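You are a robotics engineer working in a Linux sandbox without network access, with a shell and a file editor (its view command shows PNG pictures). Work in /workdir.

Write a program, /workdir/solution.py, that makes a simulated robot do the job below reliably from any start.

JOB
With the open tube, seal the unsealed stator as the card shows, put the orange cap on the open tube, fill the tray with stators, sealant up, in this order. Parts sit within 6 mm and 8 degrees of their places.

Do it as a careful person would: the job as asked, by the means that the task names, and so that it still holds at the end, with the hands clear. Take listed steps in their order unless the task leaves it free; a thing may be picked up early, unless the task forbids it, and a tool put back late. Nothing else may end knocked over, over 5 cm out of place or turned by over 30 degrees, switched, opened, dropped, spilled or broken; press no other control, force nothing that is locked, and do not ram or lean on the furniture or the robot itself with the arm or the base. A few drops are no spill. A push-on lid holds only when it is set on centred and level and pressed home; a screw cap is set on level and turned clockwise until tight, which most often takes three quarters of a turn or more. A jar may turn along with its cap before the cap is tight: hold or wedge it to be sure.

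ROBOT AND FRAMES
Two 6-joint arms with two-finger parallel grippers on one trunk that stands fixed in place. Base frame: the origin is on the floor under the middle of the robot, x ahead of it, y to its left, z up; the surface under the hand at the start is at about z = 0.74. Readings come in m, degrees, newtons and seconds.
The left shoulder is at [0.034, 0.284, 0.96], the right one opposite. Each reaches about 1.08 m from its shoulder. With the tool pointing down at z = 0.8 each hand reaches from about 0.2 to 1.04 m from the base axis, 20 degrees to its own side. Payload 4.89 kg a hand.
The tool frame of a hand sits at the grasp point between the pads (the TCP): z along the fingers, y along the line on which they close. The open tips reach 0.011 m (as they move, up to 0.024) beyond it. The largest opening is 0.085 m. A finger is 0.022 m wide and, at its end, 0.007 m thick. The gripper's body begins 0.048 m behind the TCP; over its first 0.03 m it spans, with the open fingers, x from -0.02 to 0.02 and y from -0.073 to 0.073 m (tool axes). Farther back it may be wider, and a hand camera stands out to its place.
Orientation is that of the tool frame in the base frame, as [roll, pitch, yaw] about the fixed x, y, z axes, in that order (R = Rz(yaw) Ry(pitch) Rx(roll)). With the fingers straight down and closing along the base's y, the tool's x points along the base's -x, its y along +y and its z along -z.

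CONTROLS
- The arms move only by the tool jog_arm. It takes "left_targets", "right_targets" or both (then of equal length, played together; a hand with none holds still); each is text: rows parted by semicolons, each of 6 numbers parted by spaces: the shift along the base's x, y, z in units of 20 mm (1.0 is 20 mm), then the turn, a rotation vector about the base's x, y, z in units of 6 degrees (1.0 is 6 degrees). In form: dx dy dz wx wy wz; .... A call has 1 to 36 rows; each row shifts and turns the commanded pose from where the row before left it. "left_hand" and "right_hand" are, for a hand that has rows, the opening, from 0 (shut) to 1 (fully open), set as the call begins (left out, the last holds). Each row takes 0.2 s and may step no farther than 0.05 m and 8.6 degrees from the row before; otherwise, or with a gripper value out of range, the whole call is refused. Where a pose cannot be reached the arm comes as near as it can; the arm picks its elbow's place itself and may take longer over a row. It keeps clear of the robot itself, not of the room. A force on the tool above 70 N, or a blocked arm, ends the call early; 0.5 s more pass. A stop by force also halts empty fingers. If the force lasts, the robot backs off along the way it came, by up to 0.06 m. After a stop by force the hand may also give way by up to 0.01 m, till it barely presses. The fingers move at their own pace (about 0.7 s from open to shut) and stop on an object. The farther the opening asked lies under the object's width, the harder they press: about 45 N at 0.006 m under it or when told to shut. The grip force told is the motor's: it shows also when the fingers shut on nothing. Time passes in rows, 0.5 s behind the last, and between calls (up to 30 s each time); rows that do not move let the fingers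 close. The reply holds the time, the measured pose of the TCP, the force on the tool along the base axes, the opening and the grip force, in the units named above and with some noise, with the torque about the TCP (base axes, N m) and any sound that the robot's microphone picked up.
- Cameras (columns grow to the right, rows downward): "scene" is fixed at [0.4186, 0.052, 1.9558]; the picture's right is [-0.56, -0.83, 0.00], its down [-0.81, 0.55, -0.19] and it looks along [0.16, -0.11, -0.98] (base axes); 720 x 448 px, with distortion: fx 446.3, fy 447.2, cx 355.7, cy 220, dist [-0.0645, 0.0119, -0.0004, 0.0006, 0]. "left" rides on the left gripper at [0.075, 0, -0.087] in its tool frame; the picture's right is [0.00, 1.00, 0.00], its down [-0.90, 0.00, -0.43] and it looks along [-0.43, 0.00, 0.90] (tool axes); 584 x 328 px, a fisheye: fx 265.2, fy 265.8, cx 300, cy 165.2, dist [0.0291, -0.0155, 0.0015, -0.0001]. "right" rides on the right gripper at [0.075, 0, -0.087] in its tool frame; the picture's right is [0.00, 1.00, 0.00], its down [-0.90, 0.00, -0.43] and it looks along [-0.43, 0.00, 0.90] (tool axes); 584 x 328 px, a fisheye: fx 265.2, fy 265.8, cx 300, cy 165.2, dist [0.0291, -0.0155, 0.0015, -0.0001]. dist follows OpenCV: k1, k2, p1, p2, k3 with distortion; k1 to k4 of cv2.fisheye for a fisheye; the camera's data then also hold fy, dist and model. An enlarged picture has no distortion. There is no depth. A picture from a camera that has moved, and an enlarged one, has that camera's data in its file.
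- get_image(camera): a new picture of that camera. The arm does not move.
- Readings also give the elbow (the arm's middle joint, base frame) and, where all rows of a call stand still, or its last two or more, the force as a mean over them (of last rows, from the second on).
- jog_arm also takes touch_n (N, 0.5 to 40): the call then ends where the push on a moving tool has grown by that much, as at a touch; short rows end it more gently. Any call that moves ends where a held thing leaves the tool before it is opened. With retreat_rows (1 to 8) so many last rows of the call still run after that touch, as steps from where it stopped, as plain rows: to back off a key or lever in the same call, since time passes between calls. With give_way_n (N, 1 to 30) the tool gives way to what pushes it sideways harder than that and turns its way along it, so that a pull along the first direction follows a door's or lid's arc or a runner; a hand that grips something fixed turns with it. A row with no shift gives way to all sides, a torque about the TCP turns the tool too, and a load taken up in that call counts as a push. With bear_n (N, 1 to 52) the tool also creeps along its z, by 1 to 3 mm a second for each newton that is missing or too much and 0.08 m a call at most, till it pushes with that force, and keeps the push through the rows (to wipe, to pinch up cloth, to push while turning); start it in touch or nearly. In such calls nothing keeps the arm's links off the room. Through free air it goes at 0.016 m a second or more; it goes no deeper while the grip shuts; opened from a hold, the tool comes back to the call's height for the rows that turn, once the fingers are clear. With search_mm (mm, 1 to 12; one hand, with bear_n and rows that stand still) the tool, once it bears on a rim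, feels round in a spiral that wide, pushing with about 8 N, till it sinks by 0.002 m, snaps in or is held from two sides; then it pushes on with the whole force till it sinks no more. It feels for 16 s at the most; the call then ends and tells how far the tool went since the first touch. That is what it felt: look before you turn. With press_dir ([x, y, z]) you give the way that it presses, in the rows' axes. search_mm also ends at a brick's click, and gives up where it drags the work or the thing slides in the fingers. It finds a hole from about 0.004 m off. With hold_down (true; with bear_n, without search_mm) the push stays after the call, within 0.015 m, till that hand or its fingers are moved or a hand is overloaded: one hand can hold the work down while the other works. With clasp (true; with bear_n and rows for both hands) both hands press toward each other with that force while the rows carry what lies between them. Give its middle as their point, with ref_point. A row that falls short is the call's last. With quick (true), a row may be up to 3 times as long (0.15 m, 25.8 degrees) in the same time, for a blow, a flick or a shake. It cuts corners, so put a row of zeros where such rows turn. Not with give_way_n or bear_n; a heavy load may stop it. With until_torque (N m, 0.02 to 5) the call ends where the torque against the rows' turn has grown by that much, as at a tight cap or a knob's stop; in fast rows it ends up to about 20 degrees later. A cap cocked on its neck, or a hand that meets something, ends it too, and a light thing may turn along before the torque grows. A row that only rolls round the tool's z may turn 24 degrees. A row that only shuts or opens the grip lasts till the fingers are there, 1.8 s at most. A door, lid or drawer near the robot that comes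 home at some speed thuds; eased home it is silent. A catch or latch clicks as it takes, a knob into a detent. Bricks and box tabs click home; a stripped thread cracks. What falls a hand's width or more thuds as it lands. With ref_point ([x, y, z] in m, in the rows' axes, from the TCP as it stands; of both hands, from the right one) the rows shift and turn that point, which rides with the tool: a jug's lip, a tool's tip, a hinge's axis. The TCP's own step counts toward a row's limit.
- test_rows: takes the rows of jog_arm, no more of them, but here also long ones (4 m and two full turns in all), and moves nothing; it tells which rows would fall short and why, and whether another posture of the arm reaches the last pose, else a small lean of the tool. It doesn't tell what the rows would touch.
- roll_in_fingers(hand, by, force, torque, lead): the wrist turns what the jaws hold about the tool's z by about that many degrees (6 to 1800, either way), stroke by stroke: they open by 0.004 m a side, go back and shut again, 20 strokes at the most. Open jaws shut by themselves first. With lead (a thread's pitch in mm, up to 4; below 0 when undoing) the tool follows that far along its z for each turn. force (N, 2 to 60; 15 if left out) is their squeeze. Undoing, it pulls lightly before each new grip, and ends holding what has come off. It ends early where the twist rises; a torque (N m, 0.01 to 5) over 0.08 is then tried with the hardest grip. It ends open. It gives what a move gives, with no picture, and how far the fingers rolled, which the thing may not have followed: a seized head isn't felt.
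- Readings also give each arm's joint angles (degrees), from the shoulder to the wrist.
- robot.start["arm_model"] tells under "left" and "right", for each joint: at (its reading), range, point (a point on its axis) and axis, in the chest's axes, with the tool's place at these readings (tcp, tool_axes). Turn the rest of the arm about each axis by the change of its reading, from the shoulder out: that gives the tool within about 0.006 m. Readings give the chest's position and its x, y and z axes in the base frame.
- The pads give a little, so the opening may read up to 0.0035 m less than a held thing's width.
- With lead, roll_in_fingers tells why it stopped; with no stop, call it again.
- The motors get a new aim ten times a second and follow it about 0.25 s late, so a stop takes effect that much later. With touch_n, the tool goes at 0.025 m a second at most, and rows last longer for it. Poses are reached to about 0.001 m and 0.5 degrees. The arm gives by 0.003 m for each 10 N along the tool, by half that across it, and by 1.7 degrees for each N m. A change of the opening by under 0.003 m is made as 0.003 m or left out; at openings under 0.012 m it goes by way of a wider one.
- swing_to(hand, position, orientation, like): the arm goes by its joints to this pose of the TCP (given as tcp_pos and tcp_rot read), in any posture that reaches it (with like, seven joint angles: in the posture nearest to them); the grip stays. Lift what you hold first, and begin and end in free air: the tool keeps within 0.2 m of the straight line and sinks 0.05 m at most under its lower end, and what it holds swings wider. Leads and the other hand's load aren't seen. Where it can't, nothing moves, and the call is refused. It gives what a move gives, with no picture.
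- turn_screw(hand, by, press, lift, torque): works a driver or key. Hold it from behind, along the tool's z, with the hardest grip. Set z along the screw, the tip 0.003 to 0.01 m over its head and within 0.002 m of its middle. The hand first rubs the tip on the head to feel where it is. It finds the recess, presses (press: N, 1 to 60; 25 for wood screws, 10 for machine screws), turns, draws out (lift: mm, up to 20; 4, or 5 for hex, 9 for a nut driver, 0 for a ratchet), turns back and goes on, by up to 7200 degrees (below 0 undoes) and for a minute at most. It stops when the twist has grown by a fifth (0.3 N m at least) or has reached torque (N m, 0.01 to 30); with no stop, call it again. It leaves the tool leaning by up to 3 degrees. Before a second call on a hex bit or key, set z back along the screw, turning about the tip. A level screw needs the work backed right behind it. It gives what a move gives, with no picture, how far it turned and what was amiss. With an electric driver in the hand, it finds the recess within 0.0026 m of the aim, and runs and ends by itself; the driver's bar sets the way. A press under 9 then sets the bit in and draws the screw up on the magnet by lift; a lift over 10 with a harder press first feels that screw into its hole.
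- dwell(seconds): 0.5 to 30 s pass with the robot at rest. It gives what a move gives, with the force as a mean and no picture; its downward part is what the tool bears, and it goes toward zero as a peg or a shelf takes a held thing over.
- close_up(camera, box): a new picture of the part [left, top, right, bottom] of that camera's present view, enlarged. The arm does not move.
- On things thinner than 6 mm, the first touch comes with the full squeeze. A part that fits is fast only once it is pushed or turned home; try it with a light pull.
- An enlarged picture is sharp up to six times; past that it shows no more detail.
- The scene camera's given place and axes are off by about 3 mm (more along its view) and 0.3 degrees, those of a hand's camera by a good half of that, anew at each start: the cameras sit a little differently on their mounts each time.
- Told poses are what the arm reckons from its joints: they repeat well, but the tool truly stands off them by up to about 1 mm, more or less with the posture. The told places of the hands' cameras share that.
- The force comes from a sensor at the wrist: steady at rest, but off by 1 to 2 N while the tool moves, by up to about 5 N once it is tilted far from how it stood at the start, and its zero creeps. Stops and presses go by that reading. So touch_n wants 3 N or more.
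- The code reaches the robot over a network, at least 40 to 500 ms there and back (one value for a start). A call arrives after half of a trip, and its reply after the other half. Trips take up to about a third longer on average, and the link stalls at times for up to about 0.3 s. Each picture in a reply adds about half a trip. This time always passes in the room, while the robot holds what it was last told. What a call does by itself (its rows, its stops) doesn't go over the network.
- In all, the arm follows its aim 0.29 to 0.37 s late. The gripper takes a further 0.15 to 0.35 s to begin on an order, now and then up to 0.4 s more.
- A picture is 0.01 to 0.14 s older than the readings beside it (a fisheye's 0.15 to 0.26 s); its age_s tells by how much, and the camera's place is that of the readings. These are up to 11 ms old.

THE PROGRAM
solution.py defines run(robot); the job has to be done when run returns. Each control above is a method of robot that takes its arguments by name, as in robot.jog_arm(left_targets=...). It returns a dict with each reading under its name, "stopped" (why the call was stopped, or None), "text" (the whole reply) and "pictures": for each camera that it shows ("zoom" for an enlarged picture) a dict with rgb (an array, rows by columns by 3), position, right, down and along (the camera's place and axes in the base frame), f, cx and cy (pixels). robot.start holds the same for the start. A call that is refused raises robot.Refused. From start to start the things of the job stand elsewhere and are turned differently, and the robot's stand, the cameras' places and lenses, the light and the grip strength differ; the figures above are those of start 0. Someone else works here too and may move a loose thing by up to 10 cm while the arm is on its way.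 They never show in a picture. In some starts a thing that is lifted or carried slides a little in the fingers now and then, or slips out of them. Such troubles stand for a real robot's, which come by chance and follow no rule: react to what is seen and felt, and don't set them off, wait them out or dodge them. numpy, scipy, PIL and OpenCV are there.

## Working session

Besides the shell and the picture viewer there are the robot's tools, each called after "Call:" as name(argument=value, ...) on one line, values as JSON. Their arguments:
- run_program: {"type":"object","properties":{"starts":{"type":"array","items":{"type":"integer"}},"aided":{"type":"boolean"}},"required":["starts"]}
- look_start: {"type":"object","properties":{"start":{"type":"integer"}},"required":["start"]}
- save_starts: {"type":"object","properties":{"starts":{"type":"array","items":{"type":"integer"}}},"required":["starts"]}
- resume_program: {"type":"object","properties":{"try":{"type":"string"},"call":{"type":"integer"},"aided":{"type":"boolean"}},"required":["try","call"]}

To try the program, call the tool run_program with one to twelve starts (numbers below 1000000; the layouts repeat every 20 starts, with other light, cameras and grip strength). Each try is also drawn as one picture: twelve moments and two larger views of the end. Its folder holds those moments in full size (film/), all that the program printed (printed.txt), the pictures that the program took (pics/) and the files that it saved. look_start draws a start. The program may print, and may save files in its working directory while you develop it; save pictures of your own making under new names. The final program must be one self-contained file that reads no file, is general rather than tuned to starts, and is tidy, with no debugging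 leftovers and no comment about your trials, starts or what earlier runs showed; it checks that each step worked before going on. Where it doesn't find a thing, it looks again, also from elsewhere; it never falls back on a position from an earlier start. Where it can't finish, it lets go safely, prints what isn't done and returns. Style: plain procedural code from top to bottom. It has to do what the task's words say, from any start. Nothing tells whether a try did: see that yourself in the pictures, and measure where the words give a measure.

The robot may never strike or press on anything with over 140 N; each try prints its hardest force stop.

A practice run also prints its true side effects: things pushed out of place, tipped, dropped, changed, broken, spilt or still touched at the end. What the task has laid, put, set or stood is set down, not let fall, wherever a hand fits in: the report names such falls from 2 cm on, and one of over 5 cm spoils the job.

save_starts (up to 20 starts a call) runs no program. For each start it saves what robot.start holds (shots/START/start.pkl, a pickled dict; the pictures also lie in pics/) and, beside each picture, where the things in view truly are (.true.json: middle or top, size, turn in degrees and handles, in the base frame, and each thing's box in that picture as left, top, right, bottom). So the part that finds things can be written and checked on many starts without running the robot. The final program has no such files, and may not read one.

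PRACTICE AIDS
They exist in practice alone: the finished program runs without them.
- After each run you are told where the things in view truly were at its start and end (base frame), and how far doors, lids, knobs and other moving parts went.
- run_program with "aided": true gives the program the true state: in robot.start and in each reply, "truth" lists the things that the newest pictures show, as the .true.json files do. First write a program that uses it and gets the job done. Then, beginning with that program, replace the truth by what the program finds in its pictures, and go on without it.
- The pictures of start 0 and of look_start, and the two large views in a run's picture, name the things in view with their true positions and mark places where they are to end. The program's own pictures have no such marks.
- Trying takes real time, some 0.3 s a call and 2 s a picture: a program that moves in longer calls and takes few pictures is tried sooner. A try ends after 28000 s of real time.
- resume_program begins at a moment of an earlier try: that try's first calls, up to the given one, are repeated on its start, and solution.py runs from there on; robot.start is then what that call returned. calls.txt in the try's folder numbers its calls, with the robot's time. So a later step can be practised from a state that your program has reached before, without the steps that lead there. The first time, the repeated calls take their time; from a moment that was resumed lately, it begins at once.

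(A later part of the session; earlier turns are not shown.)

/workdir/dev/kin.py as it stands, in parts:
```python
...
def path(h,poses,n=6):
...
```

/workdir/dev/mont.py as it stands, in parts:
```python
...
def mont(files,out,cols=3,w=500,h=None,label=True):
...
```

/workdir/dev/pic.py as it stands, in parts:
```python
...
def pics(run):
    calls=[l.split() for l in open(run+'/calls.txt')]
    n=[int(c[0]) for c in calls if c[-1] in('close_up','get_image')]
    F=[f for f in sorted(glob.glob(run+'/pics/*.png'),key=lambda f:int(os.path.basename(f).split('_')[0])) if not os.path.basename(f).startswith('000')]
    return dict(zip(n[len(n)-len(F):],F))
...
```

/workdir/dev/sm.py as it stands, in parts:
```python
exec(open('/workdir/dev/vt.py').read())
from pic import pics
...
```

```bash
cd /workdir && cat dev/parts/p2a.py dev/parts/p2b.py dev/parts/p2c.py; cat dev/trace.py dev/resume.py dev/build.sh
```

```text
def develop(picture):
    """A picture with its camera's axes and its three channels, all free of the exposure."""
    red, green, blue = np.moveaxis(picture["rgb"].astype(np.float32) + 8, -1, 0)
    return dict(picture, position=np.array(picture["position"], float),
                axes=np.column_stack([picture["right"], picture["down"], picture["along"]]),
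                light=np.log(red + green + blue), yellow=np.log((red + green) / 2 / blue), orange=np.log(red / green))


def photo(hand, place=None, radius=None):
    """A picture from a hand's camera, whole or enlarged around a place."""
    tcp, axes = tool(hand)
    if place is None:
        picture = world.robot.get_image(camera=hand)["pictures"][hand]
    else:
        lens, local = world.lens[hand], (place - tcp) @ axes
        half = np.clip(lens["f"] * radius / np.linalg.norm(local - MOUNT), 24, 150)
        middle = np.clip(project(lens, local), half, np.subtract(lens["light"].shape[::-1], half))
        box = [int(edge) for edge in np.r_[middle - half, middle + half]]
        picture = world.robot.close_up(camera=hand, box=box)["pictures"]["zoom"]
    view = develop(picture)
    view["position"] += axes @ world.mount_error[hand]
    return view


def look_down(hand, spot, tilt=-25):
    """A wide view from high over a spot."""
    sideways = (-0.1, 0.55) if hand == "left" else (world.wall + 0.25, 0.05)
    eye = np.array([np.clip(spot[0], 0.42, 0.75), np.clip(spot[1], *sideways), TABLE + 0.43])
    rise(hand, TABLE + 0.12)
    move(hand, eye - attitude(0, tilt) @ MOUNT, 0, tilt)
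    return photo(hand)


def outlooks(hand, spot):
    """Wide views of a spot, each from somewhere else."""
    for shift in ((0.05, 0), (0.2, 0.08), (-0.05, -0.15), (-0.05, 0.18), (0.25, -0.18), (0.3, 0.25)):
        yield look_down(hand, spot[:2] + shift)


def sample(view, channel, points, blur=0.0):
    """A channel's values at points of the base frame, smoothed over blur; NaN outside the picture."""
    image = view[channel]
    sigma = blur * view["f"] / np.linalg.norm(points.reshape(-1, 3)[0] - view["position"])
    if sigma > 0.4:
        image = cv2.GaussianBlur(image, (0, 0), sigma)
    pixels = project(view, points).astype(np.float32).reshape(-1, points.shape[-2], 2)
    return cv2.remap(image, pixels, None, cv2.INTER_LINEAR, borderValue=np.nan).reshape(points.shape[:-1])


def polar(radius, angle, height):
    """Points in metres, from radii and heights in millimetres and angles in degrees."""
    radius, angle, height = np.broadcast_arrays(radius, np.radians(angle), height)
    return np.stack([radius * np.cos(angle), radius * np.sin(angle), height], -1).reshape(-1, 3) / 1000


def unit(vectors):
    return vectors / np.linalg.norm(vectors, axis=-1, keepdims=True)


def frame(poses, eye=None):
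    """Axes of a thing. A pose is x, y, z, then the yaw and the lean about the base's x and y.

    A round thing's pose ends with its axis instead: that is its z, and its x faces the eye.
    """
    if eye is not None:
        along = unit(poses[..., 3:])
        sideways = unit(np.cross(along, eye - poses[..., :3]))
        return np.stack([np.cross(sideways, along), sideways, along], -1)
    lean = Rotation.from_rotvec(np.radians(poses[..., [4, 5, 5]] * [1, 1, 0]))
    return (lean * Rotation.from_rotvec(np.radians(poses[..., 3:4]) * UP)).as_matrix()


def placed(poses, points, eye=None):
    return poses[..., None, :3] + points @ np.swapaxes(frame(poses, eye), -1, -2)


def likeness(views, model, poses, scale):
    """How well the pictures show a model at each pose, from -1 to 1.

    A model lists pairs of points, the first higher than the second in a channel by about some contrast.
    """
    total = weights = 0.0
    for channel, high, low, contrast, weight in model(1000 * scale):
        for view in views:
            points = placed(poses, np.vstack([high, low]), view["position"] if model in ROUND else None)
            values = sample(view, channel, points, scale / 2)
            steps = np.nan_to_num(values[..., :len(high)] - values[..., len(high):]) / contrast
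            total = total + weight * np.mean(steps / (1 + np.abs(steps)), -1)
            weights += weight
    return total / weights


def scatter(centre, reach, count):
    """Poses strewn evenly around one."""
    return centre + np.multiply(reach, np.random.default_rng(0).uniform(-1, 1, (count, len(centre))))


def fit(views, model, seeds, spread, scale, finest, count=300):
    """Breed the best poses, in ever smaller steps and ever finer detail; give the best and its likeness."""
    dice = np.random.default_rng(0)
    poses, spread = np.atleast_2d(seeds), np.array(spread, float)
    for _ in range(16):
        poses = poses[np.argsort(-likeness(views, model, poses, scale))[:count // 15]]
        parents, aunts, uncles = poses[dice.integers(len(poses), size=(3, count))]
        poses = np.vstack([poses, parents + 0.5 * (aunts - uncles) * dice.integers(2, size=(count, 1))
                           + spread * dice.normal(size=parents.shape) * dice.random((count, 1))])
        if model in ROUND:
            poses[:, 3:] = unit(poses[:, 3:])
        spread, scale = spread * 0.8, max(finest, scale * 0.8)
    scores = likeness(views, model, poses, finest)
    return poses[np.argmax(scores)], scores.max()


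def plan(centre, reach, cells):
    """A level square of points."""
    steps = np.linspace(-reach, reach, cells)
    return centre + np.stack(np.meshgrid(steps, steps, 0, indexing="ij"), -1)[:, :, 0]


def patches(view, centre, reach, level):
    """Points and area of each patch on a level square that is yellower than the bench by that much."""
    grid = plan(centre, reach, 500)
    mask = np.nan_to_num(sample(view, "yellow", grid), nan=-9) > np.median(view["yellow"]) + level
    count, labels = cv2.connectedComponents(mask.astype(np.uint8))
    points, labels = grid[mask], labels[mask]
    return [(points[labels == label], np.sum(labels == label) * (reach / 250) ** 2) for label in range(1, count)]


# What the things look like; gap is the fineness of detail in millimetres

def blot_model(gap):
    """A stator from afar: a dark disc with a yellow tape."""
    around, tape = np.arange(0, 360, 10), np.linspace(-14, 14, 5)
    return [("light", polar(45 + gap, around, 13), polar(33, around, 20), 0.5, min(1.5, gap / 2)),
            ("yellow", polar(33, tape, 25 - tape ** 2 / 50), polar(33, tape + 180, 25), 0.5, 1)]


def on_poles(along, across, height):
    """Points on each of the seven poles without tape."""
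    along, across = np.broadcast_arrays(along, across)
    angles = np.degrees(np.arctan2(across, along)) + np.arange(45, 360, 45)[:, None]
    return polar(np.hypot(along, across), angles, height)


def stator_model(gap):
    """A stator from near: also the hub's bright ring, the poles' shoes, and their pale squares with a dot in each."""
    twice, (x, y) = np.arange(0, 720, 15), np.array([[1, 0, -1, 0], [0, 1, 0, -1]])
    beside = 14.9 + np.where(twice < 360, -1, 1) * (0.8 + 1.4 * gap)
    pairs = [("light", polar(14.9 + gap / 4, twice, 21), polar(beside, twice, 21), 0.5, 1),
             ("light", on_poles(37, [-14, 14], 20), on_poles(37, [-8, 8], 20), 0.5, 1),
             ("light", on_poles(40.7 + gap, [-5, 0, 5], 25), on_poles(38, [-5, 0, 5], 25), 0.5, 1),
             ("light", on_poles(31.3 + 1.8 * x, 1.8 * y, 23.6), on_poles(31.3, np.zeros(4), 23.6), 0.3, 1.5),
             ("light", on_poles(31.3 + 2 * x, 2 * y, 23.6), on_poles(31.3 + 3.5 * x, 3.5 * y, 23.6), 0.3, 1.5)]
    return blot_model(gap) + pairs[:5 if gap < 1.5 else 3]


def tray_model(gap):
    """The clear tray is yellower than the bench, most so along its rim."""
    runs = np.linspace(-0.95, 0.95, 25)
    rim = np.array([point for side in (-1, 1) for run in runs for point in ([side, run, 1], [run, side, 1])])
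    outward = np.trunc(rim) * [1, 1, 0] * (1 + gap) / 1000
    return [("yellow", rim * TRAY - outward, rim * TRAY + outward, 0.05, 1)]


def flanks(radii, heights, offset):
    return polar(np.maximum(np.tile(radii, 2) + offset, 0), np.repeat([90, -90], len(radii)), np.tile(heights, 2))


def nozzle_model(gap):
    """The tube's dark cone, from the drop at its tip to the white neck."""
    run, front = np.linspace(4, 34, 16), np.linspace(-45, 45, 5)
    radii = 1.08 + 0.1125 * run
    return [("light", flanks(radii, run, 0.2 + gap), flanks(radii, run, -0.2 - gap), 0.5, 2),
            ("light", polar(5.2 + gap, front, 38.2 + gap), polar(5, front, 37.9 - gap), 0.5, 1)]


def tube_model(gap):
    """The nozzle, and the black band near the tail."""
    across = np.tile([-10, -7, 7, 10], 2)
    ends, outward = np.repeat([116, 140], 4), np.repeat([-1, 1], 4) * (3 + gap)
    band = [polar(np.hypot(across, 6), np.degrees(np.arctan2(across, 6)), ends + side * outward) for side in (1, -1)]
    return nozzle_model(gap) + [("light", *band, 0.5, 1.5)]


def cap_model(gap):
    """The orange cap, from its mouth up."""
    run, front = np.r_[np.linspace(1.5, 7, 6), np.linspace(12, 38, 8)], np.linspace(-60, 60, 7)
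    radii = np.where(run < 9, 7, np.interp(run, [9, 40], [5.75, 3.5]))
    return [("yellow", flanks(radii, run, -0.2 - gap), flanks(radii, run, 0.2 + gap), 0.5, 2),
            ("yellow", polar(7, front, 0.2 + gap), polar(7, front, -0.2 - gap), 0.5, 1)]


ROUND = (nozzle_model, tube_model, cap_model)


# Finding things in pictures

def fit_stator(view, guess, reach, rise=0.0, lean=0.0):
    """The pose of the stator near a guess, and its likeness."""
    seeds = scatter(np.r_[guess[:3], 0, 0, 0], [reach, reach, rise, 180, lean, lean], 20000 if lean else 4000)
    spread = np.array([0.003, 0.003, min(rise, 0.005), 15, min(lean, 8), min(lean, 8)])
    pose, _ = fit([view], stator_model, seeds, spread, 0.003, 0.0003, 600)
    return fit([view], stator_model, pose, spread / 4, 0.0005, 0.0003)


def free_fit(view, pose):
    """A stator's pose refined in all six of its freedoms, and its likeness."""
    return fit([view], stator_model, pose, [0.001, 0.001, 0.003, 2, 3, 3], 0.001, 0.0003)


def sight_stator(view, guess, reach):
    """The pose and likeness of a stator near a guess: flat on the bench, unless it clearly is raised or leans."""
    flat = fit_stator(view, at_height(guess, TABLE), reach)
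    best = free_fit(view, flat[0])
    for height, steepest in ((0.034, 20), (0.018, 40), (0.025, 60)):
        if best[1] < 0.47:
            raised = fit_stator(view, at_height(guess, TABLE + height), 0.035, 0.012, steepest)
            best = raised if raised[1] > best[1] else best
    return flat if flat[1] > best[1] - 0.05 else best


def hub(pose):
    return placed(pose, 0.021 * UP[None])[0]


def lean(pose):
    return np.hypot(pose[4], pose[5])


def bare_joints(view, pose):
    """How many of a stator's joints still shine."""
    around = plan(np.zeros(3), 0.001, 5).reshape(-1, 3)
    radii, angles, _ = np.transpose(JOINTS)
    joints = sample(view, "light", placed(pose, polar(radii, angles, 22.5))[:, None] + around)
    plastic = sample(view, "light", placed(pose, polar(23, [85, 95, 245, 255], 21))[:, None] + around)
    return np.sum(np.median(joints, 1) > np.median(plastic) + 0.7)


def change(before, after, place):
    """The share of a joint's near surroundings that looks different in the second picture."""
    disc = place + polar(np.arange(0.5, 3.6, 0.5)[:, None], np.arange(0, 360, 15), 0)
    around = place + polar(np.arange(10, 15)[:, None], np.arange(0, 360, 5), 0)
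    exposure = np.nanmedian(sample(after, "light", around) - sample(before, "light", around))
    return np.mean(np.abs(sample(after, "light", disc, 0.0003) - sample(before, "light", disc, 0.0003) - exposure) > 0.12)


def fit_tray(view, guess):
    seeds = scatter(np.r_[guess[:2], TABLE, 0, 0, 0], [0.16, 0.16, 0, 30, 0, 0], 10000)
    return fit([view], tray_model, seeds, [0.01, 0.01, 0, 3, 0, 0], 0.015, 0.0015)


def yellow_spots(view, level):
    found = patches(view, at_height(view["position"], TABLE + 0.02), 0.45, level)
    return [points.mean(0) for points, area in found if 30e-6 < area < 1200e-6]


def spot_stators(view):
    """Places in a wide view where a tape may belong to a stator, each with its likeness."""
    found = []
    for tape in yellow_spots(view, 0.7):
        seeds = [np.r_[at_height(tape - 0.033 * heading(yaw), TABLE), yaw, 0, 0] for yaw in range(0, 360, 10)]
        pose, score = fit([view], blot_model, seeds, [0.004, 0.004, 0, 8, 0, 0], 0.005, 0.004, 60)
        found.append((pose[:3], score))
    return found


def lying(tip, yaw):
    """The pose of a tube on the bench with its tail toward yaw."""
    return np.r_[at_height(tip, TABLE + 0.0193), heading(yaw) - 0.105 * UP]


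def spot_tube(view, guess):
    """The pose of the lying tube in a wide view, sought by the yellow word on its band and around a guess."""
    seeds = [lying(word - 0.128 * heading(yaw), yaw) for word in yellow_spots(view, 0.25) for yaw in range(0, 360, 3)]
    seeds += [lying(pose, pose[2]) for pose in scatter(np.r_[guess[:2], 0], [0.1, 0.1, 180], 20000)]
    return fit([view], tube_model, seeds[:32000], [0.004, 0.004, 0, 0.03, 0.03, 0], 0.004, 0.0015, 600)


def spot_caps(view, guess, reach):
    """The points of each orange patch that has a cap's size, the nearest to the guess first."""
    found = [points for points, area in patches(view, at_height(guess, TABLE + 0.01), reach, 0.5)
             if 70e-6 < area < 900e-6
             and 0.26 < np.median(sample(view, "orange", points[:, None])) - np.median(view["orange"]) < 0.6]
    return sorted(found, key=lambda points: apart(points.mean(0), guess))


def spot_wall(view):
    """The y at which the bench ends at the wall on the right, and how clearly the colour changes there."""
    below = view["position"] + 0.25 * view["axes"][:, 2]
    grid = plan(at_height(below - [0, 0.35, 0], TABLE), 0.3, 301)[75:-75]
    steps = 0.0
    for channel in ("yellow", "orange"):
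        values = sample(view, channel, grid, 0.002)
        steps = steps + np.abs(np.median(np.nan_to_num(values[:, 6:] - values[:, :-6]), 0))
    return grid[0, 3 + np.argmax(steps), 1], steps.max()


def bead_volume(view, pose):
    """Cubic millimetres of the round bead at the nozzle's tip."""
    radii, sinks, sides = (values.reshape(-1, 1) for values in np.meshgrid(
        np.arange(0.8, 3.5, 0.04), np.linspace(-1.5, 0.7, 31), np.linspace(-0.5, 0.5, 7)))
    arc = np.radians(np.linspace(-110, 110, 23))
    brightness = []
    for reach in (radii + 0.2, radii - 0.2):
        across, along = sides + reach * np.sin(arc), radii * sinks - reach * np.cos(arc)
        points = placed(pose, polar(across, 90, along), view["position"]).reshape(len(radii), -1, 3)
        brightness.append(sample(view, "light", points, 0.00005))
    best = np.argmax(np.mean(np.minimum(np.nan_to_num(brightness[0] - brightness[1]), 0.6), 1))
    return 4.19 * radii[best, 0] ** 3


# ---- dev trace
import time as _time, functools as _ft, traceback as _tb
np.set_printoptions(precision=4, suppress=True, linewidth=200, legacy='1.25')
_L = []; _N = [0, 0]
def _fmt(x):
    if isinstance(x, dict): return 'view'
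    if isinstance(x, (tuple, list)): return '(' + ','.join(_fmt(v) for v in x[:6]) + ')'
    if isinstance(x, (float, np.floating)): return '%.4g' % x
    if callable(x): return x.__name__
    if isinstance(x, np.ndarray) and x.size > 8: return 'arr'
    return str(x)
def _log(s): _L.append('%6.1f #%d %s%s' % (world.readings['clock'] if hasattr(world, 'readings') else 0, _N[1], ' ' * _N[0], s))
def _wrapf(name, enter=False):
    f = globals()[name]
    @_ft.wraps(f)
    def g(*a, **k):
        if enter: _log('> %s %s' % (name, _fmt(a))); _N[0] += 1
        try: r = f(*a, **k)
        finally:
            if enter: _N[0] -= 1
        if name == 'fit':
            if a[1] is not blot_model and not (a[1] is stator_model and a[4] == 0.003): _log('fit %s %s' % (a[1].__name__, _fmt(r)))
        elif name == 'move':
            h = a[0]; e = (tool(h)[0] - a[1]) * 1000
            _log('move %s %s %s err %s F%s w%.4f g%.1f%s' % (h[0], a[1].round(4), np.round(stance(h)), e.round(1), reading(h, 'wrist_force'), reading(h, 'width'), reading(h, 'gripper_force'), '' if r else ' FAIL'))
        elif name == 'grip':
            h = a[0]; _log('grip %s %.4f w%.4f g%.1f' % (h[0], a[1], reading(h, 'width'), reading(h, 'gripper_force')))
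        elif name == 'jog':
            e = [l[:110] for l in world.readings['text'].split('\n') if not l.startswith(('left', 'right', 'chest', 'clock', 'hardest', 'stops so'))]
            if e: _log('NOTE %s' % e)
        else: _log('< %s %s' % (name, _fmt(r)))
        return r
    globals()[name] = g
for _n in 'fit move grip jog plan_grasp bare_joints bead_volume spot_wall cap_depth pocket_of close_on_tube change'.split(): _wrapf(_n)
for _n in 'see_tray inspect find_stator calibrate find_tube lift_tube lay_tube see_nozzle draw_bead dab touch_joint seal_joints find_cap take_cap stand_tube slip_cap_on press_cap next_stator take_stator seat_stator fill_with seal_stator cap_tube fill_tray'.split(): _wrapf(_n, True)
class _Count:
    def __init__(s, r): s.r = r
    def __getattr__(s, n):
        f = getattr(s.r, n)
        if n in ('start', 'Refused'): return f
        def g(*a, **k):
            _N[1] += 1; return f(*a, **k)
        return g
_run = run
def run(robot):
    try: _run(_Count(robot))
    except BaseException: _L.append(_tb.format_exc()); raise
    finally:
        _log('mount %s' % getattr(world, 'mount_error', None)); open('log.txt', 'w').write('\n'.join(_L) + '\n')

# ---- dev resume helper
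import pickle as _pk
def restore(robot, k, **state):
    st = _pk.load(open(f'/workdir/shots/{k}/start.pkl', 'rb'))
    world.robot, world.readings, world.lens = robot, st, {}
    for hand in BASES:
        view, (tcp, axes) = develop(st["pictures"][hand]), tool(hand)
        world.lens[hand] = dict(view, position=(view["position"] - tcp) @ axes, axes=axes.T @ view["axes"])
    world.mount_error = {h: np.zeros(3) for h in BASES}
    world.readings = robot.dwell(seconds=0.5)
    for n, v in state.items(): setattr(world, n, v)
#!/bin/sh
cd /workdir; cat dev/parts/p1.py dev/parts/p2?.py dev/parts/p3?.py "$@" > solution.py; python3 -c "import ast;ast.parse(open('solution.py').read())"; wc -l solution.py
```

Call:
resume_program(try="041_start0", call=33)

```text
start 0: the program ran to its end; ended at 203 s after 86 calls; force stops 0; side effects: none; picture: runs/042_start0/film.png
truly, at the start (base frame, m): open tube middle [0.429, -0.012, 0.75], turned -92.0 degrees; unsealed stator middle [0.441, -0.189, 0.753], turned -22.0 degrees; taped stator middle [0.517, 0.164, 0.753], turned 3.0 degrees; taped stator middle [0.658, 0.178, 0.753], turned -105.0 degrees; taped stator middle [0.843, 0.174, 0.753], turned 89.0 degrees; taped stator middle [0.452, 0.286, 0.753], turned -117.0 degrees; taped stator middle [0.585, 0.366, 0.753], turned -1.0 degrees; taped stator middle [0.854, 0.331, 0.753], turned 65.0 degrees; taped stator middle [0.455, -0.439, 0.753], turned -119.0 degrees; taped stator middle [0.648, -0.455, 0.753], turned 0.0 degrees; taped stator middle [0.778, -0.485, 0.753], turned -63.0 degrees; taped stator middle [0.442, -0.596, 0.753], turned -85.0 degrees; taped stator middle [0.601, -0.616, 0.753], turned 15.0 degrees; orange cap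 middle [0.396, -0.318, 0.76], turned -96.0 degrees; batch stator tray middle [0.71, -0.13, 0.758], turned 0.0 degrees
truly, at the end (base frame, m): open tube middle [0.428, -0.013, 0.75], turned -94.0 degrees; unsealed stator middle [0.441, -0.189, 0.753], turned -22.0 degrees; taped stator middle [0.517, 0.164, 0.753], turned 3.0 degrees; taped stator middle [0.658, 0.178, 0.753], turned -105.0 degrees; taped stator middle [0.843, 0.174, 0.753], turned 89.0 degrees; taped stator middle [0.452, 0.286, 0.753], turned -117.0 degrees; taped stator middle [0.585, 0.366, 0.753], turned -1.0 degrees; taped stator middle [0.854, 0.331, 0.753], turned 65.0 degrees; taped stator middle [0.455, -0.439, 0.753], turned -119.0 degrees; taped stator middle [0.648, -0.455, 0.753], turned 0.0 degrees; taped stator middle [0.778, -0.485, 0.753], turned -63.0 degrees; taped stator middle [0.442, -0.596, 0.753], turned -85.0 degrees; orange cap middle [0.396, -0.318, 0.76], turned -96.0 degrees; batch stator tray middle [0.71, -0.13, 0.758], turned 0.0 degrees
base 26.9/29.3/10.5 26.9/29.3/10.5 27.1/29.3/6.7 27.1/29.3/9.4 27.3/29.3/5.8 [ 3.  -2.5  0.2]
pre32 26.9/29.3/8.3 26.9/29.3/10.3 27.1/29.3/6.1 27.1/29.3/9.9 27.3/29.3/5.7 [ 3.  -2.6 -0.6]
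pre45 26.9/29.3/8.1 26.9/29.3/10.5 27.1/29.3/10.7 27.1/29.3/9.9 27.3/29.3/6.4 [ 3.2 -2.6 -1.1]
up3 26.9/28.8/7.3 26.9/28.8/11.5 27.1/29.3/6.3 27.1/29.3/5.9 [ 3.1 -3.  -0.6]
back4 26.9/29.3/10.9 26.9/29.3/13.3 27.1/29.3/10.7 27.1/29.5/10.0 [ 2.5 -3.2 -1.4]
side1.5 26.9/29.3/8.3 26.9/29.3/9.0 27.1/29.3/9.9 27.1/29.3/10.1 [ 3.6 -3.4 -0.7]
front8 26.9/28.4/5.4 26.9/28.4/4.8 27.1/28.4/5.0 27.1/28.4/4.6 [ 2.8 -2.7 -0.7]
front14 26.9/28.0/2.2 26.9/28.0/3.6 27.1/28.0/1.9 27.1/28.0/0.8 [ 2.9 -2.3 -1. ]
base 26.9/29.3/7.7 26.9/29.3/8.8 27.1/29.3/10.5 27.1/29.3/10.5 [ 2.7 -3.3 -1.1]
57.9225600000001
```

```bash
cd /workdir && python3 dev/grips.py runs/041_start* | cut -c1-1500; cat dev/grips.py
```

```text
runs/041_start0
[2] 26.4/29.3/12.3 [13] 26.3/29.3/11.8 [22] 26.3/29.3/12.6 [33] 26.9/29.3/10.2 27.0/29.3/10.1 27.1/29.3/6.0 D [33] c0.68 [3] T
 [2] 24.4/28.4/22.3 [57] 26.0/28.8/7.7 D [55] c0.83 BAD [2] F
 [2] 23.2/27.6/24.7 [84] 25.2/27.6/8.0 D F
 [84] 25.2/28.0/9.0 D [84] c0.85 [4] T
 [2] 22.7/27.2/21.2 [91] 24.8/27.2/7.4 D [88] c0.76 [7] T
 [2] 22.5/27.2/20.9 [73] 24.8/27.2/7.4 D [70] c0.95 [7] T
 [2] 22.5/27.2/25.0 [108] 23.3/27.2/19.7 24.9/27.2/7.5 D [137] c0.92 [7] T
 [2] [2] 22.7/27.2/22.4 [104] 24.8/27.2/7.9 D [100] c0.90 [8] T
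 [2] 23.2/27.2/21.1 [52] 24.8/27.2/7.5 D [49] c0.16 BAD [2] F
 [2] 22.4/26.7/21.3 [88] 24.3/26.7/11.0 24.4/26.7/9.8 24.5/26.7/10.4 24.6/26.7/10.1 D F
 [100] 24.3/27.2/11.8 24.9/27.2/11.0 25.0/27.2/10.5 25.1/27.2/10.1 [127] 24.8/27.2/10.5 24.9/27.2/10.7 25.0/27.2/9.9 25.1/27.2/9.8 D [117] c0.87 [8] T
 [2] 23.9/27.2/15.6 [26] 24.4/27.2/12.9 [33] 24.8/27.2/10.7 24.9/27.2/10.6 25.0/27.2/10.0 25.1/27.2/10.8 25.2/27.2/10.9 25.3/27.6/6.0 D [42] c0.07 [8] T
 CAP [2] 25.2/27.6/10.5 25.3/27.6/10.9 25.4/27.6/11.5 25.5/27.6/10.5 25.6/27.6/10.6 25.7/27.6/11.2 [18] 25.2/27.6/11.7 25.3/27.6/11.0 25.4/27.6/10.6 25.5/27.6/10.9 25.6/27.6/10.6 25.7/27.6/10.6 [44] 25.2/27.6/9.2 [73]
runs/041_start1
[2] 26.4/29.7/5.9 [2] 23.0/29.2/13.2 [26] 23.9/29.2/12.4 [37] 26.1/29.7/6.5 D [37] c0.93 [2] T
 [3] 22.1/29.2/17.5 [55] 26.1/29.7/6.5 D [55] c0.40 BAD [2] F
 [3] [3] 22.1/29.2/17.1 [35] 26.1/29.2/6.0 D [35] c0.85 [2] T
 [3] [3] 21.3/29.2/21.4 [80] 26.3/29.2/6.2 D [77] c0.93 [3] T
 [2] 22.2/29.2/16.9 [52] 26.2/29.2/7.2 D [52] c0.95 [2] T
 [2] [3] 22.9/29.2/13.1 [26] 23.8/29.2/12.6 [35] 26.2/29.7/6.4 D [35] c0.95 [2] T
 [3] 21.8/29.2/17.1 [57] 26.0/29.2/6.5 D [55] c0.92 [2] T
 [2] [3] 22.2/29.2/16.9 [49] 26.2/29.2/5.6 D [52] c0.00 BAD [9] F
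 [10] 22.1/28.8/17.1 [55] 25.8/29.2/6.8 D [52] c0.87 [3] T
 [3] 22.0/28.8/16.4 [35] 25.8/29.2/6.7 D [35] N
 [35] 25.8/29.2/8.3 D [37] c0.60 [9] T
 CAP [10] 26.2/29.7/8.3 [11]
runs/041_start4
[2] 26.4/29.6/7.8 [2] 24.5/29.2/12.7 [15] 24.4/29.2/12.9 [33] 26.6/29.6/5.3 D [31] c0.68 [2] T
 [2] 22.1/29.2/20.6 [80] 26.4/29.6/5.7 D [73] c0.70 BAD [2] F
 [3] 22.2/29.2/20.1 [95] 26.4/29.6/5.5 D [84] c0.85 [3] T
 [3] 22.6/29.2/19.8 [95] 26.5/29.6/5.9 D [91] c0.94 [2] T
 [2] 23.5/29.2/16.1 [57] [55] 26.4/29.2/7.3 D [55] c0.90 [2] T
 [2] 24.2/29.2/12.9 [29] 26.5/29.2/5.7 D [27] c0.96 [2] T
 [3] 23.3/29.2/16.0 [52] 26.4/29.2/6.2 D [55] c0.86 [3] T
 [3] 23.4/29.2/16.0 [60] 26.5/29.2/5.2 D [57] c0.10 BAD [3] F
 [2] [3] 23.0/29.2/19.9 [63] 26.7/29.6/6.0 D [63] c0.87 [2] T
 [2] 23.1/29.2/17.4 [44] 26.5/29.6/5.9 D [44] c0.32 [2] T
 CAP [3] 26.3/29.6/9.6 26.9/29.6/7.2 [132]
runs/041_start5
[2] 26.4/29.1/8.1 [2] 24.8/29.1/16.2 [29] 26.7/29.1/6.8 D [27] c0.80 [2] T
 [2] 23.9/29.1/21.9 [67] 26.7/29.1/7.4 D [67] c0.74 BAD [3] F
 [2] 24.0/28.8/22.8 [63] 26.4/28.8/7.6 D [60] c0.73 [3] T
 [2] 23.6/28.5/24.2 [91] 26.1/28.8/7.4 D [88] c0.80 [3] T
 [2] 23.2/28.5/24.6 [142] 26.1/28.8/8.0 [142] 26.4/28.5/5.6 D F
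 [137] 26.0/28.5/10.5 26.2/28.5/9.6 D [127] c0.96 [2] T
 [2] 25.1/28.5/14.8 [15] 25.2/28.5/12.5 [24] 25.3/28.5/12.4 [31] 26.1/28.5/10.2 26.2/28.5/9.5 D [31] c0.94 [3] T
 [2] 24.7/28.5/16.7 [44] 26.1/28.8/6.8 D [42] c0.76 [2] T
 [2] 23.4/28.5/24.5 [91] 26.1/28.8/7.4 D [91] c0.55 BAD [3] F
 [2] 23.4/28.2/20.7 [73] 25.8/28.5/7.1 D [70] c0.91 [2] T
 [2] 23.0/28.2/25.0 [108] 24.6/28.5/16.8 26.2/28.5/7.2 D [117] c0.90 [8] T
 CAP [7] 26.1/28.8/7.7 [35]
runs/041_start6
[2] [2] 26.4/29.2/9.3 [2] 25.2/29.2/12.8 [10] 24.9/29.2/15.5 [27] 26.8/29.2/8.8 D [24] c0.77 [2] T
 [2] 24.6/29.2/16.1 [24] 25.3/29.2/13.1 [39] 26.8/29.2/8.1 D [35] c0.76 BAD [2] F
 [2] 24.4/28.8/17.8 [57] 26.4/29.2/5.5 D [52] c0.70 [2] T
 [2] 22.5/27.7/17.5 [63] 25.3/27.7/5.6 D [57] c0.80 [3] T
 [2] 21.8/27.7/19.0 [60] 25.3/27.7/5.9 D [57] c0.94 [8] T
 [2] 21.9/27.7/19.3 [57] 25.3/27.7/5.5 D [55] c0.94 [2] T
 [2] 21.4/26.6/19.3 [67] 24.2/26.6/8.4 D [63] c0.76 [8] T
 [2] 22.1/26.6/16.3 [27] 24.2/26.6/8.4 D [26] c0.70 BAD [9] F
 [2] 22.0/26.6/19.3 [42] 24.2/26.6/10.0 24.3/26.6/10.9 24.4/26.6/8.1 D [47] c0.88 [7] T
 [2] 22.2/26.6/16.6 [31] 24.2/26.6/7.8 D [29] c0.19 [7] T
 CAP [2] 24.2/27.4/9.9 25.1/27.4/8.3 [4]
runs/041_start7
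[3] 26.4/29.2/8.4 [3] 24.9/29.2/17.1 [39] 26.8/29.2/7.2 D [37] c0.82 [3] T
 [2] [3] 24.4/29.2/16.5 [39] 26.8/29.2/6.7 D [37] c0.17 BAD [3] F
 [3] [3] 23.9/28.8/20.7 [91] 26.4/29.2/7.6 D [91] c0.96 [5] T
 [5] 24.4/28.8/15.7 [39] 26.4/28.8/7.3 D [39] c0.77 [3] T
 [3] 24.1/28.8/17.7 [60] 26.4/28.8/6.4 D [55] c0.92 [3] T
 [3] 23.7/28.8/17.5 [63] 26.4/29.2/7.1 D [57] c0.93 [3] T
 [3] [3] 24.0/28.8/17.1 [60] 26.4/29.2/7.5 D [60] c0.90 [3] T
 [3] 24.3/28.8/15.2 [35] 26.4/29.2/7.5 D [29] c0.23 BAD [2] F
 [3] 24.0/28.8/17.3 [70] 26.4/29.2/6.9 D [67] c0.92 [2] T
 [3] 24.1/28.8/17.7 [60] 26.4/29.2/6.7 D [57] c0.84 [2] T
 CAP [4] 26.5/29.6/8.2 [108]
import re,sys
for r in sys.argv[1:]:
    print(r);out=[]
    for l in open(r+'/log.txt'):
        if '> fill_tray' in l: break
        m=re.search(r'grip l 0\.(0[12]\d+) w0\.(\d+) g([\d.]+)',l)
        if m: out.append('%.1f/%.1f/%s'%(int(m[1])/10,int(m[2])/10,m[3]))
        m=re.search(r'bead_volume ([\d.]+)',l)
        if m: out.append('[%d]'%float(m[1]))
        m=re.search(r'< change ([\d.]+)',l)
        if m: out.append('c%.2f'%float(m[1]))
        if 'DATA' in l and 'True' in l: out.append('BAD')
        if '> dab' in l: out.append('D')
        if '> cap_tube' in l: out.append('CAP')
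        if '< dab' in l: out.append(l.split()[-1][0]+'\n')
    print(' '.join(out))
```

```bash
cd /workdir && ls runs | tr '\n' ' '; echo; grep -h -E "grip l 0\.02[0-9]+ w0\.0[0-9]+ g(2[6-9]|[3-9][0-9])" -r runs/*/log.txt | head -20; grep -l -E "grip l 0\.02[0-9]+ w0\.0[0-9]+ g(2[6-9]|[3-9][0-9])" runs/*/log.txt; for r in runs/03[1-9]* runs/040*; do echo $r; head -c 700 $r/printed.txt; done
```

```text
002_start0 003_start0 004_start0 005_start0 006_start1 007_start1 008_start1 009_start1 010_start1 011_start1 012_start1 013_start1 014_start1 015_start1 016_start1 017_start1 018_start1 019_start1 020_start1 021_start1 022_start0 022_start2 022_start3 023_start1 024_start1 025_start1 026_start0 027_start23 027_start24 027_start27 027_start28 027_start37 027_start38 027_start45 027_start46 028_start31 028_start34 028_start36 029_start0 030_start0 030_start1 030_start2 030_start3 031_start0 032_start0 033_start0 034_start0 035_start2 036_start2 037_start1 038_start2 039_start3 040_start2 041_start0 041_start1 041_start4 041_start5 041_start6 041_start7 042_start0 
  82.2 #42    grip l 0.0279 w0.0280 g39.9
 104.9 #58    grip l 0.0245 w0.0252 g41.1
runs/030_start0/log.txt
runs/031_start0
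27.6: 1.6s w29.5 g6.0 | w29.5 g5.9 | w29.5 g5.8
27.6: 1.4s w29.5 g4.8 | w29.5 g5.5 | w29.5 g5.1
27.6: 2.4s w37.2 g0.0 STOP | w28.0 g0.7 | w28.0 g0.7
27.6: 1.4s w28.0 g0.9 | w28.0 g0.6 | w28.0 g0.4
27.6: 1.5s w28.0 g0.5 | w28.0 g0.7 | w28.0 g0.4
27.6: 1.5s w28.0 g0.1 | w28.0 g0.4 | w28.0 g0.5
27.6: 1.4s w28.0 g0.2 | w28.0 g0.1 | w28.0 g0.1
27.6: 1.5s w28.0 g0.0 | w28.0 g0.0 | w28.0 g0.1
27.6: 1.2s w28.0 g0.0 | w28.0 g0.1 | w28.0 g0.0
27.6: 1.4s w28.0 g0.0 | w28.0 g0.0 | w28.0 g0.1
27.8: 1.4s w28.0 g0.2 | w28.0 g0.2 | w28.0 g0.0
27.8: 1.2s w28.0 g0.0 | w28.0 g0.0 | w28.0 g0.0
27.8: 1.5s w28.0 g0.0 | w28.0 g0.1 | w28.0 g0.1
27.8: 1.5s w28.0 g0.1 | w28.0 g0.1 | w28.0 g0.1
27.8: 1.5s w28.0 g0.0 |runs/032_start0
Traceback (most recent call last):
  File "solution.py", line 16, in run
    print(a,'|',' | '.join(d() for _ in range(8 if i==2 else 2)))
                ~~~~~~~~~~^^^^^^^^^^^^^^^^^^^^^^^^^^^^^^^^^^^^^^
  File "solution.py", line 16, in <genexpr>
    print(a,'|',' | '.join(d() for _ in range(8 if i==2 else 2)))
                           ~^^
  File "solution.py", line 12, in d
    return s(r)
  File "solution.py", line 3, in s
    def s(r): return "%.2f w%.1f g%.1f"%(r['clock']runs/033_start0
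1.60 w29.5 g5.6 2.70 w29.5 g5.9 3.90 w29.5 g5.5
   open 1.50 w36.8 g0.1
1.40 w29.5 g5.3 2.60 w29.5 g4.5 3.70 w29.5 g5.1
   open 1.50 w35.6 g0.0
2.40 w37.2 g0.1 STOP clock: 83.8
left_tcp_pos: [0.4282, -0.0097, 0.7656]
left_tcp_rot: [179.9, -40.1, -90.9]
left_wrist_force: [2.6, -3.2, -0.4]
left_mean force: [2.62, -3.11, -0.21]
left_moment: [0.3, 0.25, -0.16]
left_width: 0.0372
left_gripper_force: 0.1
left_joint angles: [19.5, 35.7, 0.0, 130.0, 180.6, 52.3, 113.7]
left_elbow: [0.2921, 0.3303, 1.3049]
right_tcp_pos: [0.509, -0.3048, 0.9384]
right_tcp_rot: [-180.0, 20.1, -60.1]
right_wrist_force: [1.0, 0.5, 0.6]
right_mean force: [0.86, 0.57, 0.79]
right_moment: [-0.11, 0.1, 0.07]
right_width: 0.runs/034_start0
0.0268 1.4/29.3/11.0 1.7/29.3/10.5 1.7/29.3/10.7 1.7/29.3/10.9 1.4/29.3/10.5 1.2/29.3/9.6 1.5/29.3/9.0 1.3/29.3/9.1 1.5/29.3/8.5 1.3/29.3/8.6
0.027 1.7/29.5/10.7 1.7/29.5/9.7 2.1/29.5/9.6 1.4/29.5/9.8 1.4/29.5/9.7 1.5/29.5/9.6 1.3/29.5/8.8 1.5/29.5/8.8 1.4/29.5/8.9 1.4/29.5/8.1
0.0272 1.5/29.5/8.9 1.3/29.5/9.1 1.5/29.5/9.0 1.5/29.5/8.6 1.5/29.5/9.1 1.4/29.5/9.3 1.4/29.5/8.9 1.4/29.5/8.5 1.5/29.5/8.6 1.5/29.5/8.3
0.0274 1.6/29.5/10.1 1.5/29.5/10.6 1.6/29.5/10.7 1.6/29.5/10.7 1.6/29.5/10.2 1.4/29.5/9.5 1.4/29.5/10.1 1.4/29.5/9.9 1.4/29.5/9.6 1.6/29.5/9.8
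0.0276 1.6/29.5/9.8 1.6/29.5/11.0 1.7/29.5/10.4 1.4/29.5/9.9 1.6/29.5/9.9 1.7/29.5/10.1 1.6/29.5/9.9 1.2/29.5/10.0 1.6/29.5/10.4 1.7/29.5/10.runs/035_start2
4 278.5 [ 0.4724 -0.1059  0.8491] [-0.4  0.1  0.3]
3 280.2 [ 0.4726 -0.1057  0.8471] [-0.1 -0.6  0.5]
2 282.0 [ 0.4714 -0.1063  0.846 ] [ 0.1 -0.1  0. ]
1.5 283.7 [ 0.4727 -0.106   0.8457] [-0.2  0.2  0.5]
1 285.4 [ 0.4716 -0.1063  0.8456] [-0.5  0.  -0.3]
0.5 287.2 [ 0.4726 -0.106   0.8457] [-0.4 -0.7 -0.2]
0 289.1 [ 0.4717 -0.1061  0.8436] [ 0.  -0.4  0.5]
0 290.8 [ 0.4726 -0.1058  0.8445] [-0.1 -0.5 -0.3]
0 292.5 [ 0.472  -0.1061  0.8444] [ 0.1 -0.2  0.1]
-0.5 294.3 [ 0.472  -0.106   0.8443] [-0.2 -0.1 -0.4]
-1 296.0 [ 0.4717 -0.1061  0.8433] [-0.6  0.  -0.3]
runs/036_start2
281.1 [ 0.4729 -0.1056  0.8446] [-0.1 -1.1  0.6]
283.1 [ 0.4729 -0.1057  0.8446] [-0.3 -1.1  0.2]
285.1 [ 0.4729 -0.1057  0.8446] [-0.3 -1.5  0.6]
287.1 [ 0.4729 -0.1056  0.8446] [-0.3 -1.2  0.4]
runs/037_start1
runs/038_start2
runs/039_start3
runs/040_start2
still [0.0 0.0 0.1|0.0 0.0 0.0] [0.0 0.0 0.1|0.0 0.0 0.0] [0.0 0.0 0.0|0.0 0.0 0.0] [0.0 0.0 0.0|0.0 0.0 0.0] d[0.0 0.0 0.1|0.0 0.0 0.0]
up .5 [0.6 0.4 0.0|0.0 0.0 0.0] [0.4 0.6 0.4|0.0 0.0 0.0] [0.4 0.5 -0.1|0.0 0.0 0.0] [0.6 0.5 0.3|0.0 0.0 0.0] [0.6 0.5 -0.3|0.0 0.0 0.0] [0.4 0.3 0.2|0.0 0.0 0.0] [0.4 0.3 -0.4|0.0 0.0 0.0] [0.5 0.5 -0.2|0.0 0.0 0.0] d[0.5 0.5 -0.2|0.0 0.0 0.0]
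dn .5 [0.5 0.6 0.3|0.0 0.0 0.0] [0.5 0.4 -0.1|0.0 0.0 0.0] [0.5 0.4 0.5|0.0 0.0 0.0] [0.4 0.4 -0.3|0.0 0.0 0.0] [0.4 0.4 0.2|0.0 0.0 0.0] [0.4 0.5 -0.3|0.0 0.0 0.0] [0.4 0.5 0.2|0.0 0.0 0.0] [0.4 0.5 0.7|0.0 0.0 0.0] d[0.4 0.5 0.7|0.0 0.0 0.0]
x .5 [-0.1 0.5 0.7|0.0 0.0 0.0] [0.3 1.1 0.4|0.0 0.0 0.0] [0.2 0.3 0.1|0.
```

```bash
cd /workdir && cat dev/pic.py dev/mont.py; grep -h -E "DATA|< change|tip" runs/041_start{0,4,7}/log.txt | cut -c1-140 | head -70; ls runs/041_start0/pics | head -5;  ls runs/041_start0/pics | wc -l
```

```text
"""pic.py run call... -> picture files taken by these calls"""
import sys,glob,os
def pics(run):
    calls=[l.split() for l in open(run+'/calls.txt')]
    n=[int(c[0]) for c in calls if c[-1] in('close_up','get_image')]
    F=[f for f in sorted(glob.glob(run+'/pics/*.png'),key=lambda f:int(os.path.basename(f).split('_')[0])) if not os.path.basename(f).startswith('000')]
    return dict(zip(n[len(n)-len(F):],F))
if __name__=='__main__':
    P=pics('/workdir/runs/'+sys.argv[1])
    for c in sys.argv[2:]:
        if '-' in c:
            a,b=map(int,c.split('-')); print(*[f for n,f in P.items() if a<=n<=b])
        else: print(P[max(n for n in P if n<=int(c))])
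import sys,cv2,numpy as np,glob
def mont(files,out,cols=3,w=500,h=None,label=True):
    h=h or w
    ims=[]
    for f in files:
        im=cv2.imread(f) if isinstance(f,str) else f
        s=min(w/im.shape[1],h/im.shape[0]);im=cv2.resize(im,None,fx=s,fy=s,interpolation=cv2.INTER_AREA if s<1 else cv2.INTER_CUBIC)
        c=np.zeros((h,w,3),np.uint8);c[:im.shape[0],:im.shape[1]]=im[:h,:w]
        if label and isinstance(f,str):cv2.putText(c,f.split('/')[-1][:-4],(3,14),0,0.45,(0,255,255),1)
        ims.append(c)
    while len(ims)%cols:ims.append(np.zeros((h,w,3),np.uint8))
    cv2.imwrite(out,np.vstack([np.hstack(ims[i:i+cols]) for i in range(0,len(ims),cols)]))
if __name__=='__main__':
    cols=int(sys.argv[1]);wh=[int(v) for v in sys.argv[2].split('x')]
    mont(sys.argv[3:],'/tmp/m.png',cols,*wh)
 101.7 #55      tip [0.33 0.57 1.22]
 102.7 #56      tip [-0.07  0.07  0.62]
 103.8 #57      tip [-0.07  0.27 -0.08]
 104.8 #58      tip [-0.19  0.32  0.92]
 105.9 #59      tip [ 0.03  0.07 -0.48]
 106.9 #60      tip [0.01 0.12 0.32]
 108.0 #61      tip [ 0.13 -0.03  0.22]
 109.0 #62      tip [-0.39 -0.58 -0.18]
 110.1 #63      tip [-0.27 -0.43  0.52]
 114.2 #66    < change 0.6845
 114.2 #66    DATA 1 False [0.43131, -0.16909, 0.7622] [-0.00084, 0.0014, 0.00248] 0.68
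 140.5 #84      tip [-0.76  0.16  0.88]
 141.6 #85      tip [-0.76  0.16  0.38]
 142.6 #86      tip [ 0.04 -0.44  0.68]
 143.7 #87      tip [ 0.24 -0.64  0.58]
 144.7 #88      tip [-0.13  0.5  -0.42]
 145.7 #89      tip [-0.26  0.36  0.18]
 146.8 #90      tip [ 0.84 -0.14  0.78]
 147.8 #91      tip [-0.36 -0.44 -0.62]
 148.9 #92      tip [-0.26 -0.14  0.08]
 153.0 #95    < change 0.8274
 153.0 #95    DATA 2 True [0.42086, -0.18128, 0.7622] [-0.00084, 0.0014, 0.00248] 0.83
 201.1 #127      tip [-0.47 -0.09  1.05]
 202.2 #128      tip [-0.37 -0.19  0.85]
 203.2 #129      tip [0.43 0.41 0.25]
 204.3 #130      tip [0.23 0.21 0.15]
 205.3 #131      tip [ 0.53  0.21 -0.05]
 206.4 #132      tip [-0.37 -0.59  0.75]
 207.4 #133      tip [ 0.23 -0.09 -0.05]
 208.5 #134      tip [ 0.03 -0.19  0.55]
 209.5 #135      tip [ 0.03 -0.19  0.25]
 213.6 #138    < change 0.8512
 213.6 #138    DATA 3 False [0.42086, -0.18128, 0.7612] [-0.00084, 0.0014, 0.00248] 0.85
 240.8 #156      tip [ 0.31 -0.03  0.9 ]
 241.8 #157      tip [0.05 0.15 0.46]
 243.0 #158      tip [0.15 0.05 0.66]
 244.1 #159      tip [-0.05 -0.25 -0.14]
 245.1 #160      tip [-0.05 -0.15  0.76]
 246.2 #161      tip [-0.45  0.15  0.06]
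 247.2 #162      tip [-0.45  0.15  0.66]
 248.3 #163      tip [-0.25  0.15 -0.54]
 249.3 #164      tip [-0.25  0.15 -0.04]
 253.4 #167    < change 0.756
 253.4 #167    DATA 4 False [0.42178, -0.19799, 0.7622] [-0.00084, 0.0014, 0.00248] 0.76
 280.5 #185      tip [-0.13 -0.69  1.86]
 281.6 #186      tip [0.37 0.31 0.26]
 282.6 #187      tip [ 0.07 -0.49  0.16]
 283.7 #188      tip [ 0.27  0.01 -0.14]
 284.7 #189      tip [ 0.27 -0.09  1.16]
 285.8 #190      tip [ 0.17 -0.29 -0.34]
 286.8 #191      tip [-0.33  0.31  0.46]
 287.9 #192      tip [-0.03  0.51 -0.34]
 288.9 #193      tip [-0.03  0.51  0.16]
 293.0 #196    < change 0.9524
 293.0 #196    DATA 5 False [0.45304, -0.20567, 0.7645] [-0.00084, 0.0014, 0.00248] 0.95
 323.0 #216      tip [ 0.58 -0.39  1.43]
 324.0 #217      tip [ 0.58 -0.49  0.33]
 325.1 #218      tip [-0.22  0.11  0.53]
 326.1 #219      tip [-0.27  0.11  0.32]
 327.2 #220      tip [-0.07  0.31  0.02]
 328.2 #221      tip [ 0.63  0.11 -0.08]
 329.2 #222      tip [0.43 0.11 0.82]
 330.3 #223      tip [-0.37 -0.79 -0.58]
 331.4 #224      tip [-0.17 -0.39  0.02]
 335.5 #227    < change 0.9167
 335.5 #227    DATA 6 False [0.46141, -0.18273, 0.7645] [-0.00084, 0.0014, 0.00248] 0.92
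 364.0 #247      tip [ 0.41 -0.02  1.56]
 365.1 #248      tip [0.61 0.08 0.36]
 366.1 #249      tip [-0.09 -0.62  0.56]
 367.2 #250      tip [-0.72 -0.29 -0.18]
000_left.json
000_left.png
000_right.json
000_right.png
000_scene.json
496
```

```bash
cd /workdir && cat > dev/dabs.py <<'E'
"""dabs.py run -> before/after montage of each dab"""
import sys,re,json,cv2,numpy as np
sys.path.insert(0,'/workdir/dev')
from pic import pics
from mont import mont
def dabs(run):
    P=pics(run);out=[];start=None
    for l in open(run+'/log.txt'):
        m=re.search(r'#(\d+) +> touch_joint \(\[(.*?)\]',l)
        if m: start=int(m[1]); joint=np.array(m[2].split(),float)
        m=re.search(r'#(\d+) +< change ([\d.]+)',l)
        if m: out.append([P[start+1],P[int(m[1])],float(m[2]),joint,False])
        if 'DATA' in l and 'True' in l: out[-1][-1]=True
    return out
if __name__=='__main__':
    ims=[]
    for r in sys.argv[1:]:
        D=dabs('/workdir/runs/'+r)
        for k in (0,1):
            for i in range(10):
                if i>=len(D): ims.append(np.zeros((9,9,3),np.uint8));continue
                im=cv2.imread(D[i][k]);im=cv2.resize(im,(190,190),interpolation=cv2.INTER_AREA)
                cv2.circle(im,(95,95),2,(0,0,255),1)
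                if k: cv2.putText(im,'%.2f %s'%(D[i][2],'BAD' if D[i][4] else ''),(3,14),0,0.5,(0,255,255),1)
                ims.append(im)
    mont(ims,'/tmp/m.png',10,190)
E
python3 dev/dabs.py 041_start0 041_start4 041_start7
```

```text
Traceback (most recent call last):
  File "/workdir/dev/dabs.py", line 18, in <module>
    D=dabs('/workdir/runs/'+r)
  File "/workdir/dev/dabs.py", line 12, in dabs
    if m: out.append([P[start+1],P[int(m[1])],float(m[2]),joint,False])
                        ~~~~~^~
TypeError: unsupported operand type(s) for +: 'NoneType' and 'int'
```

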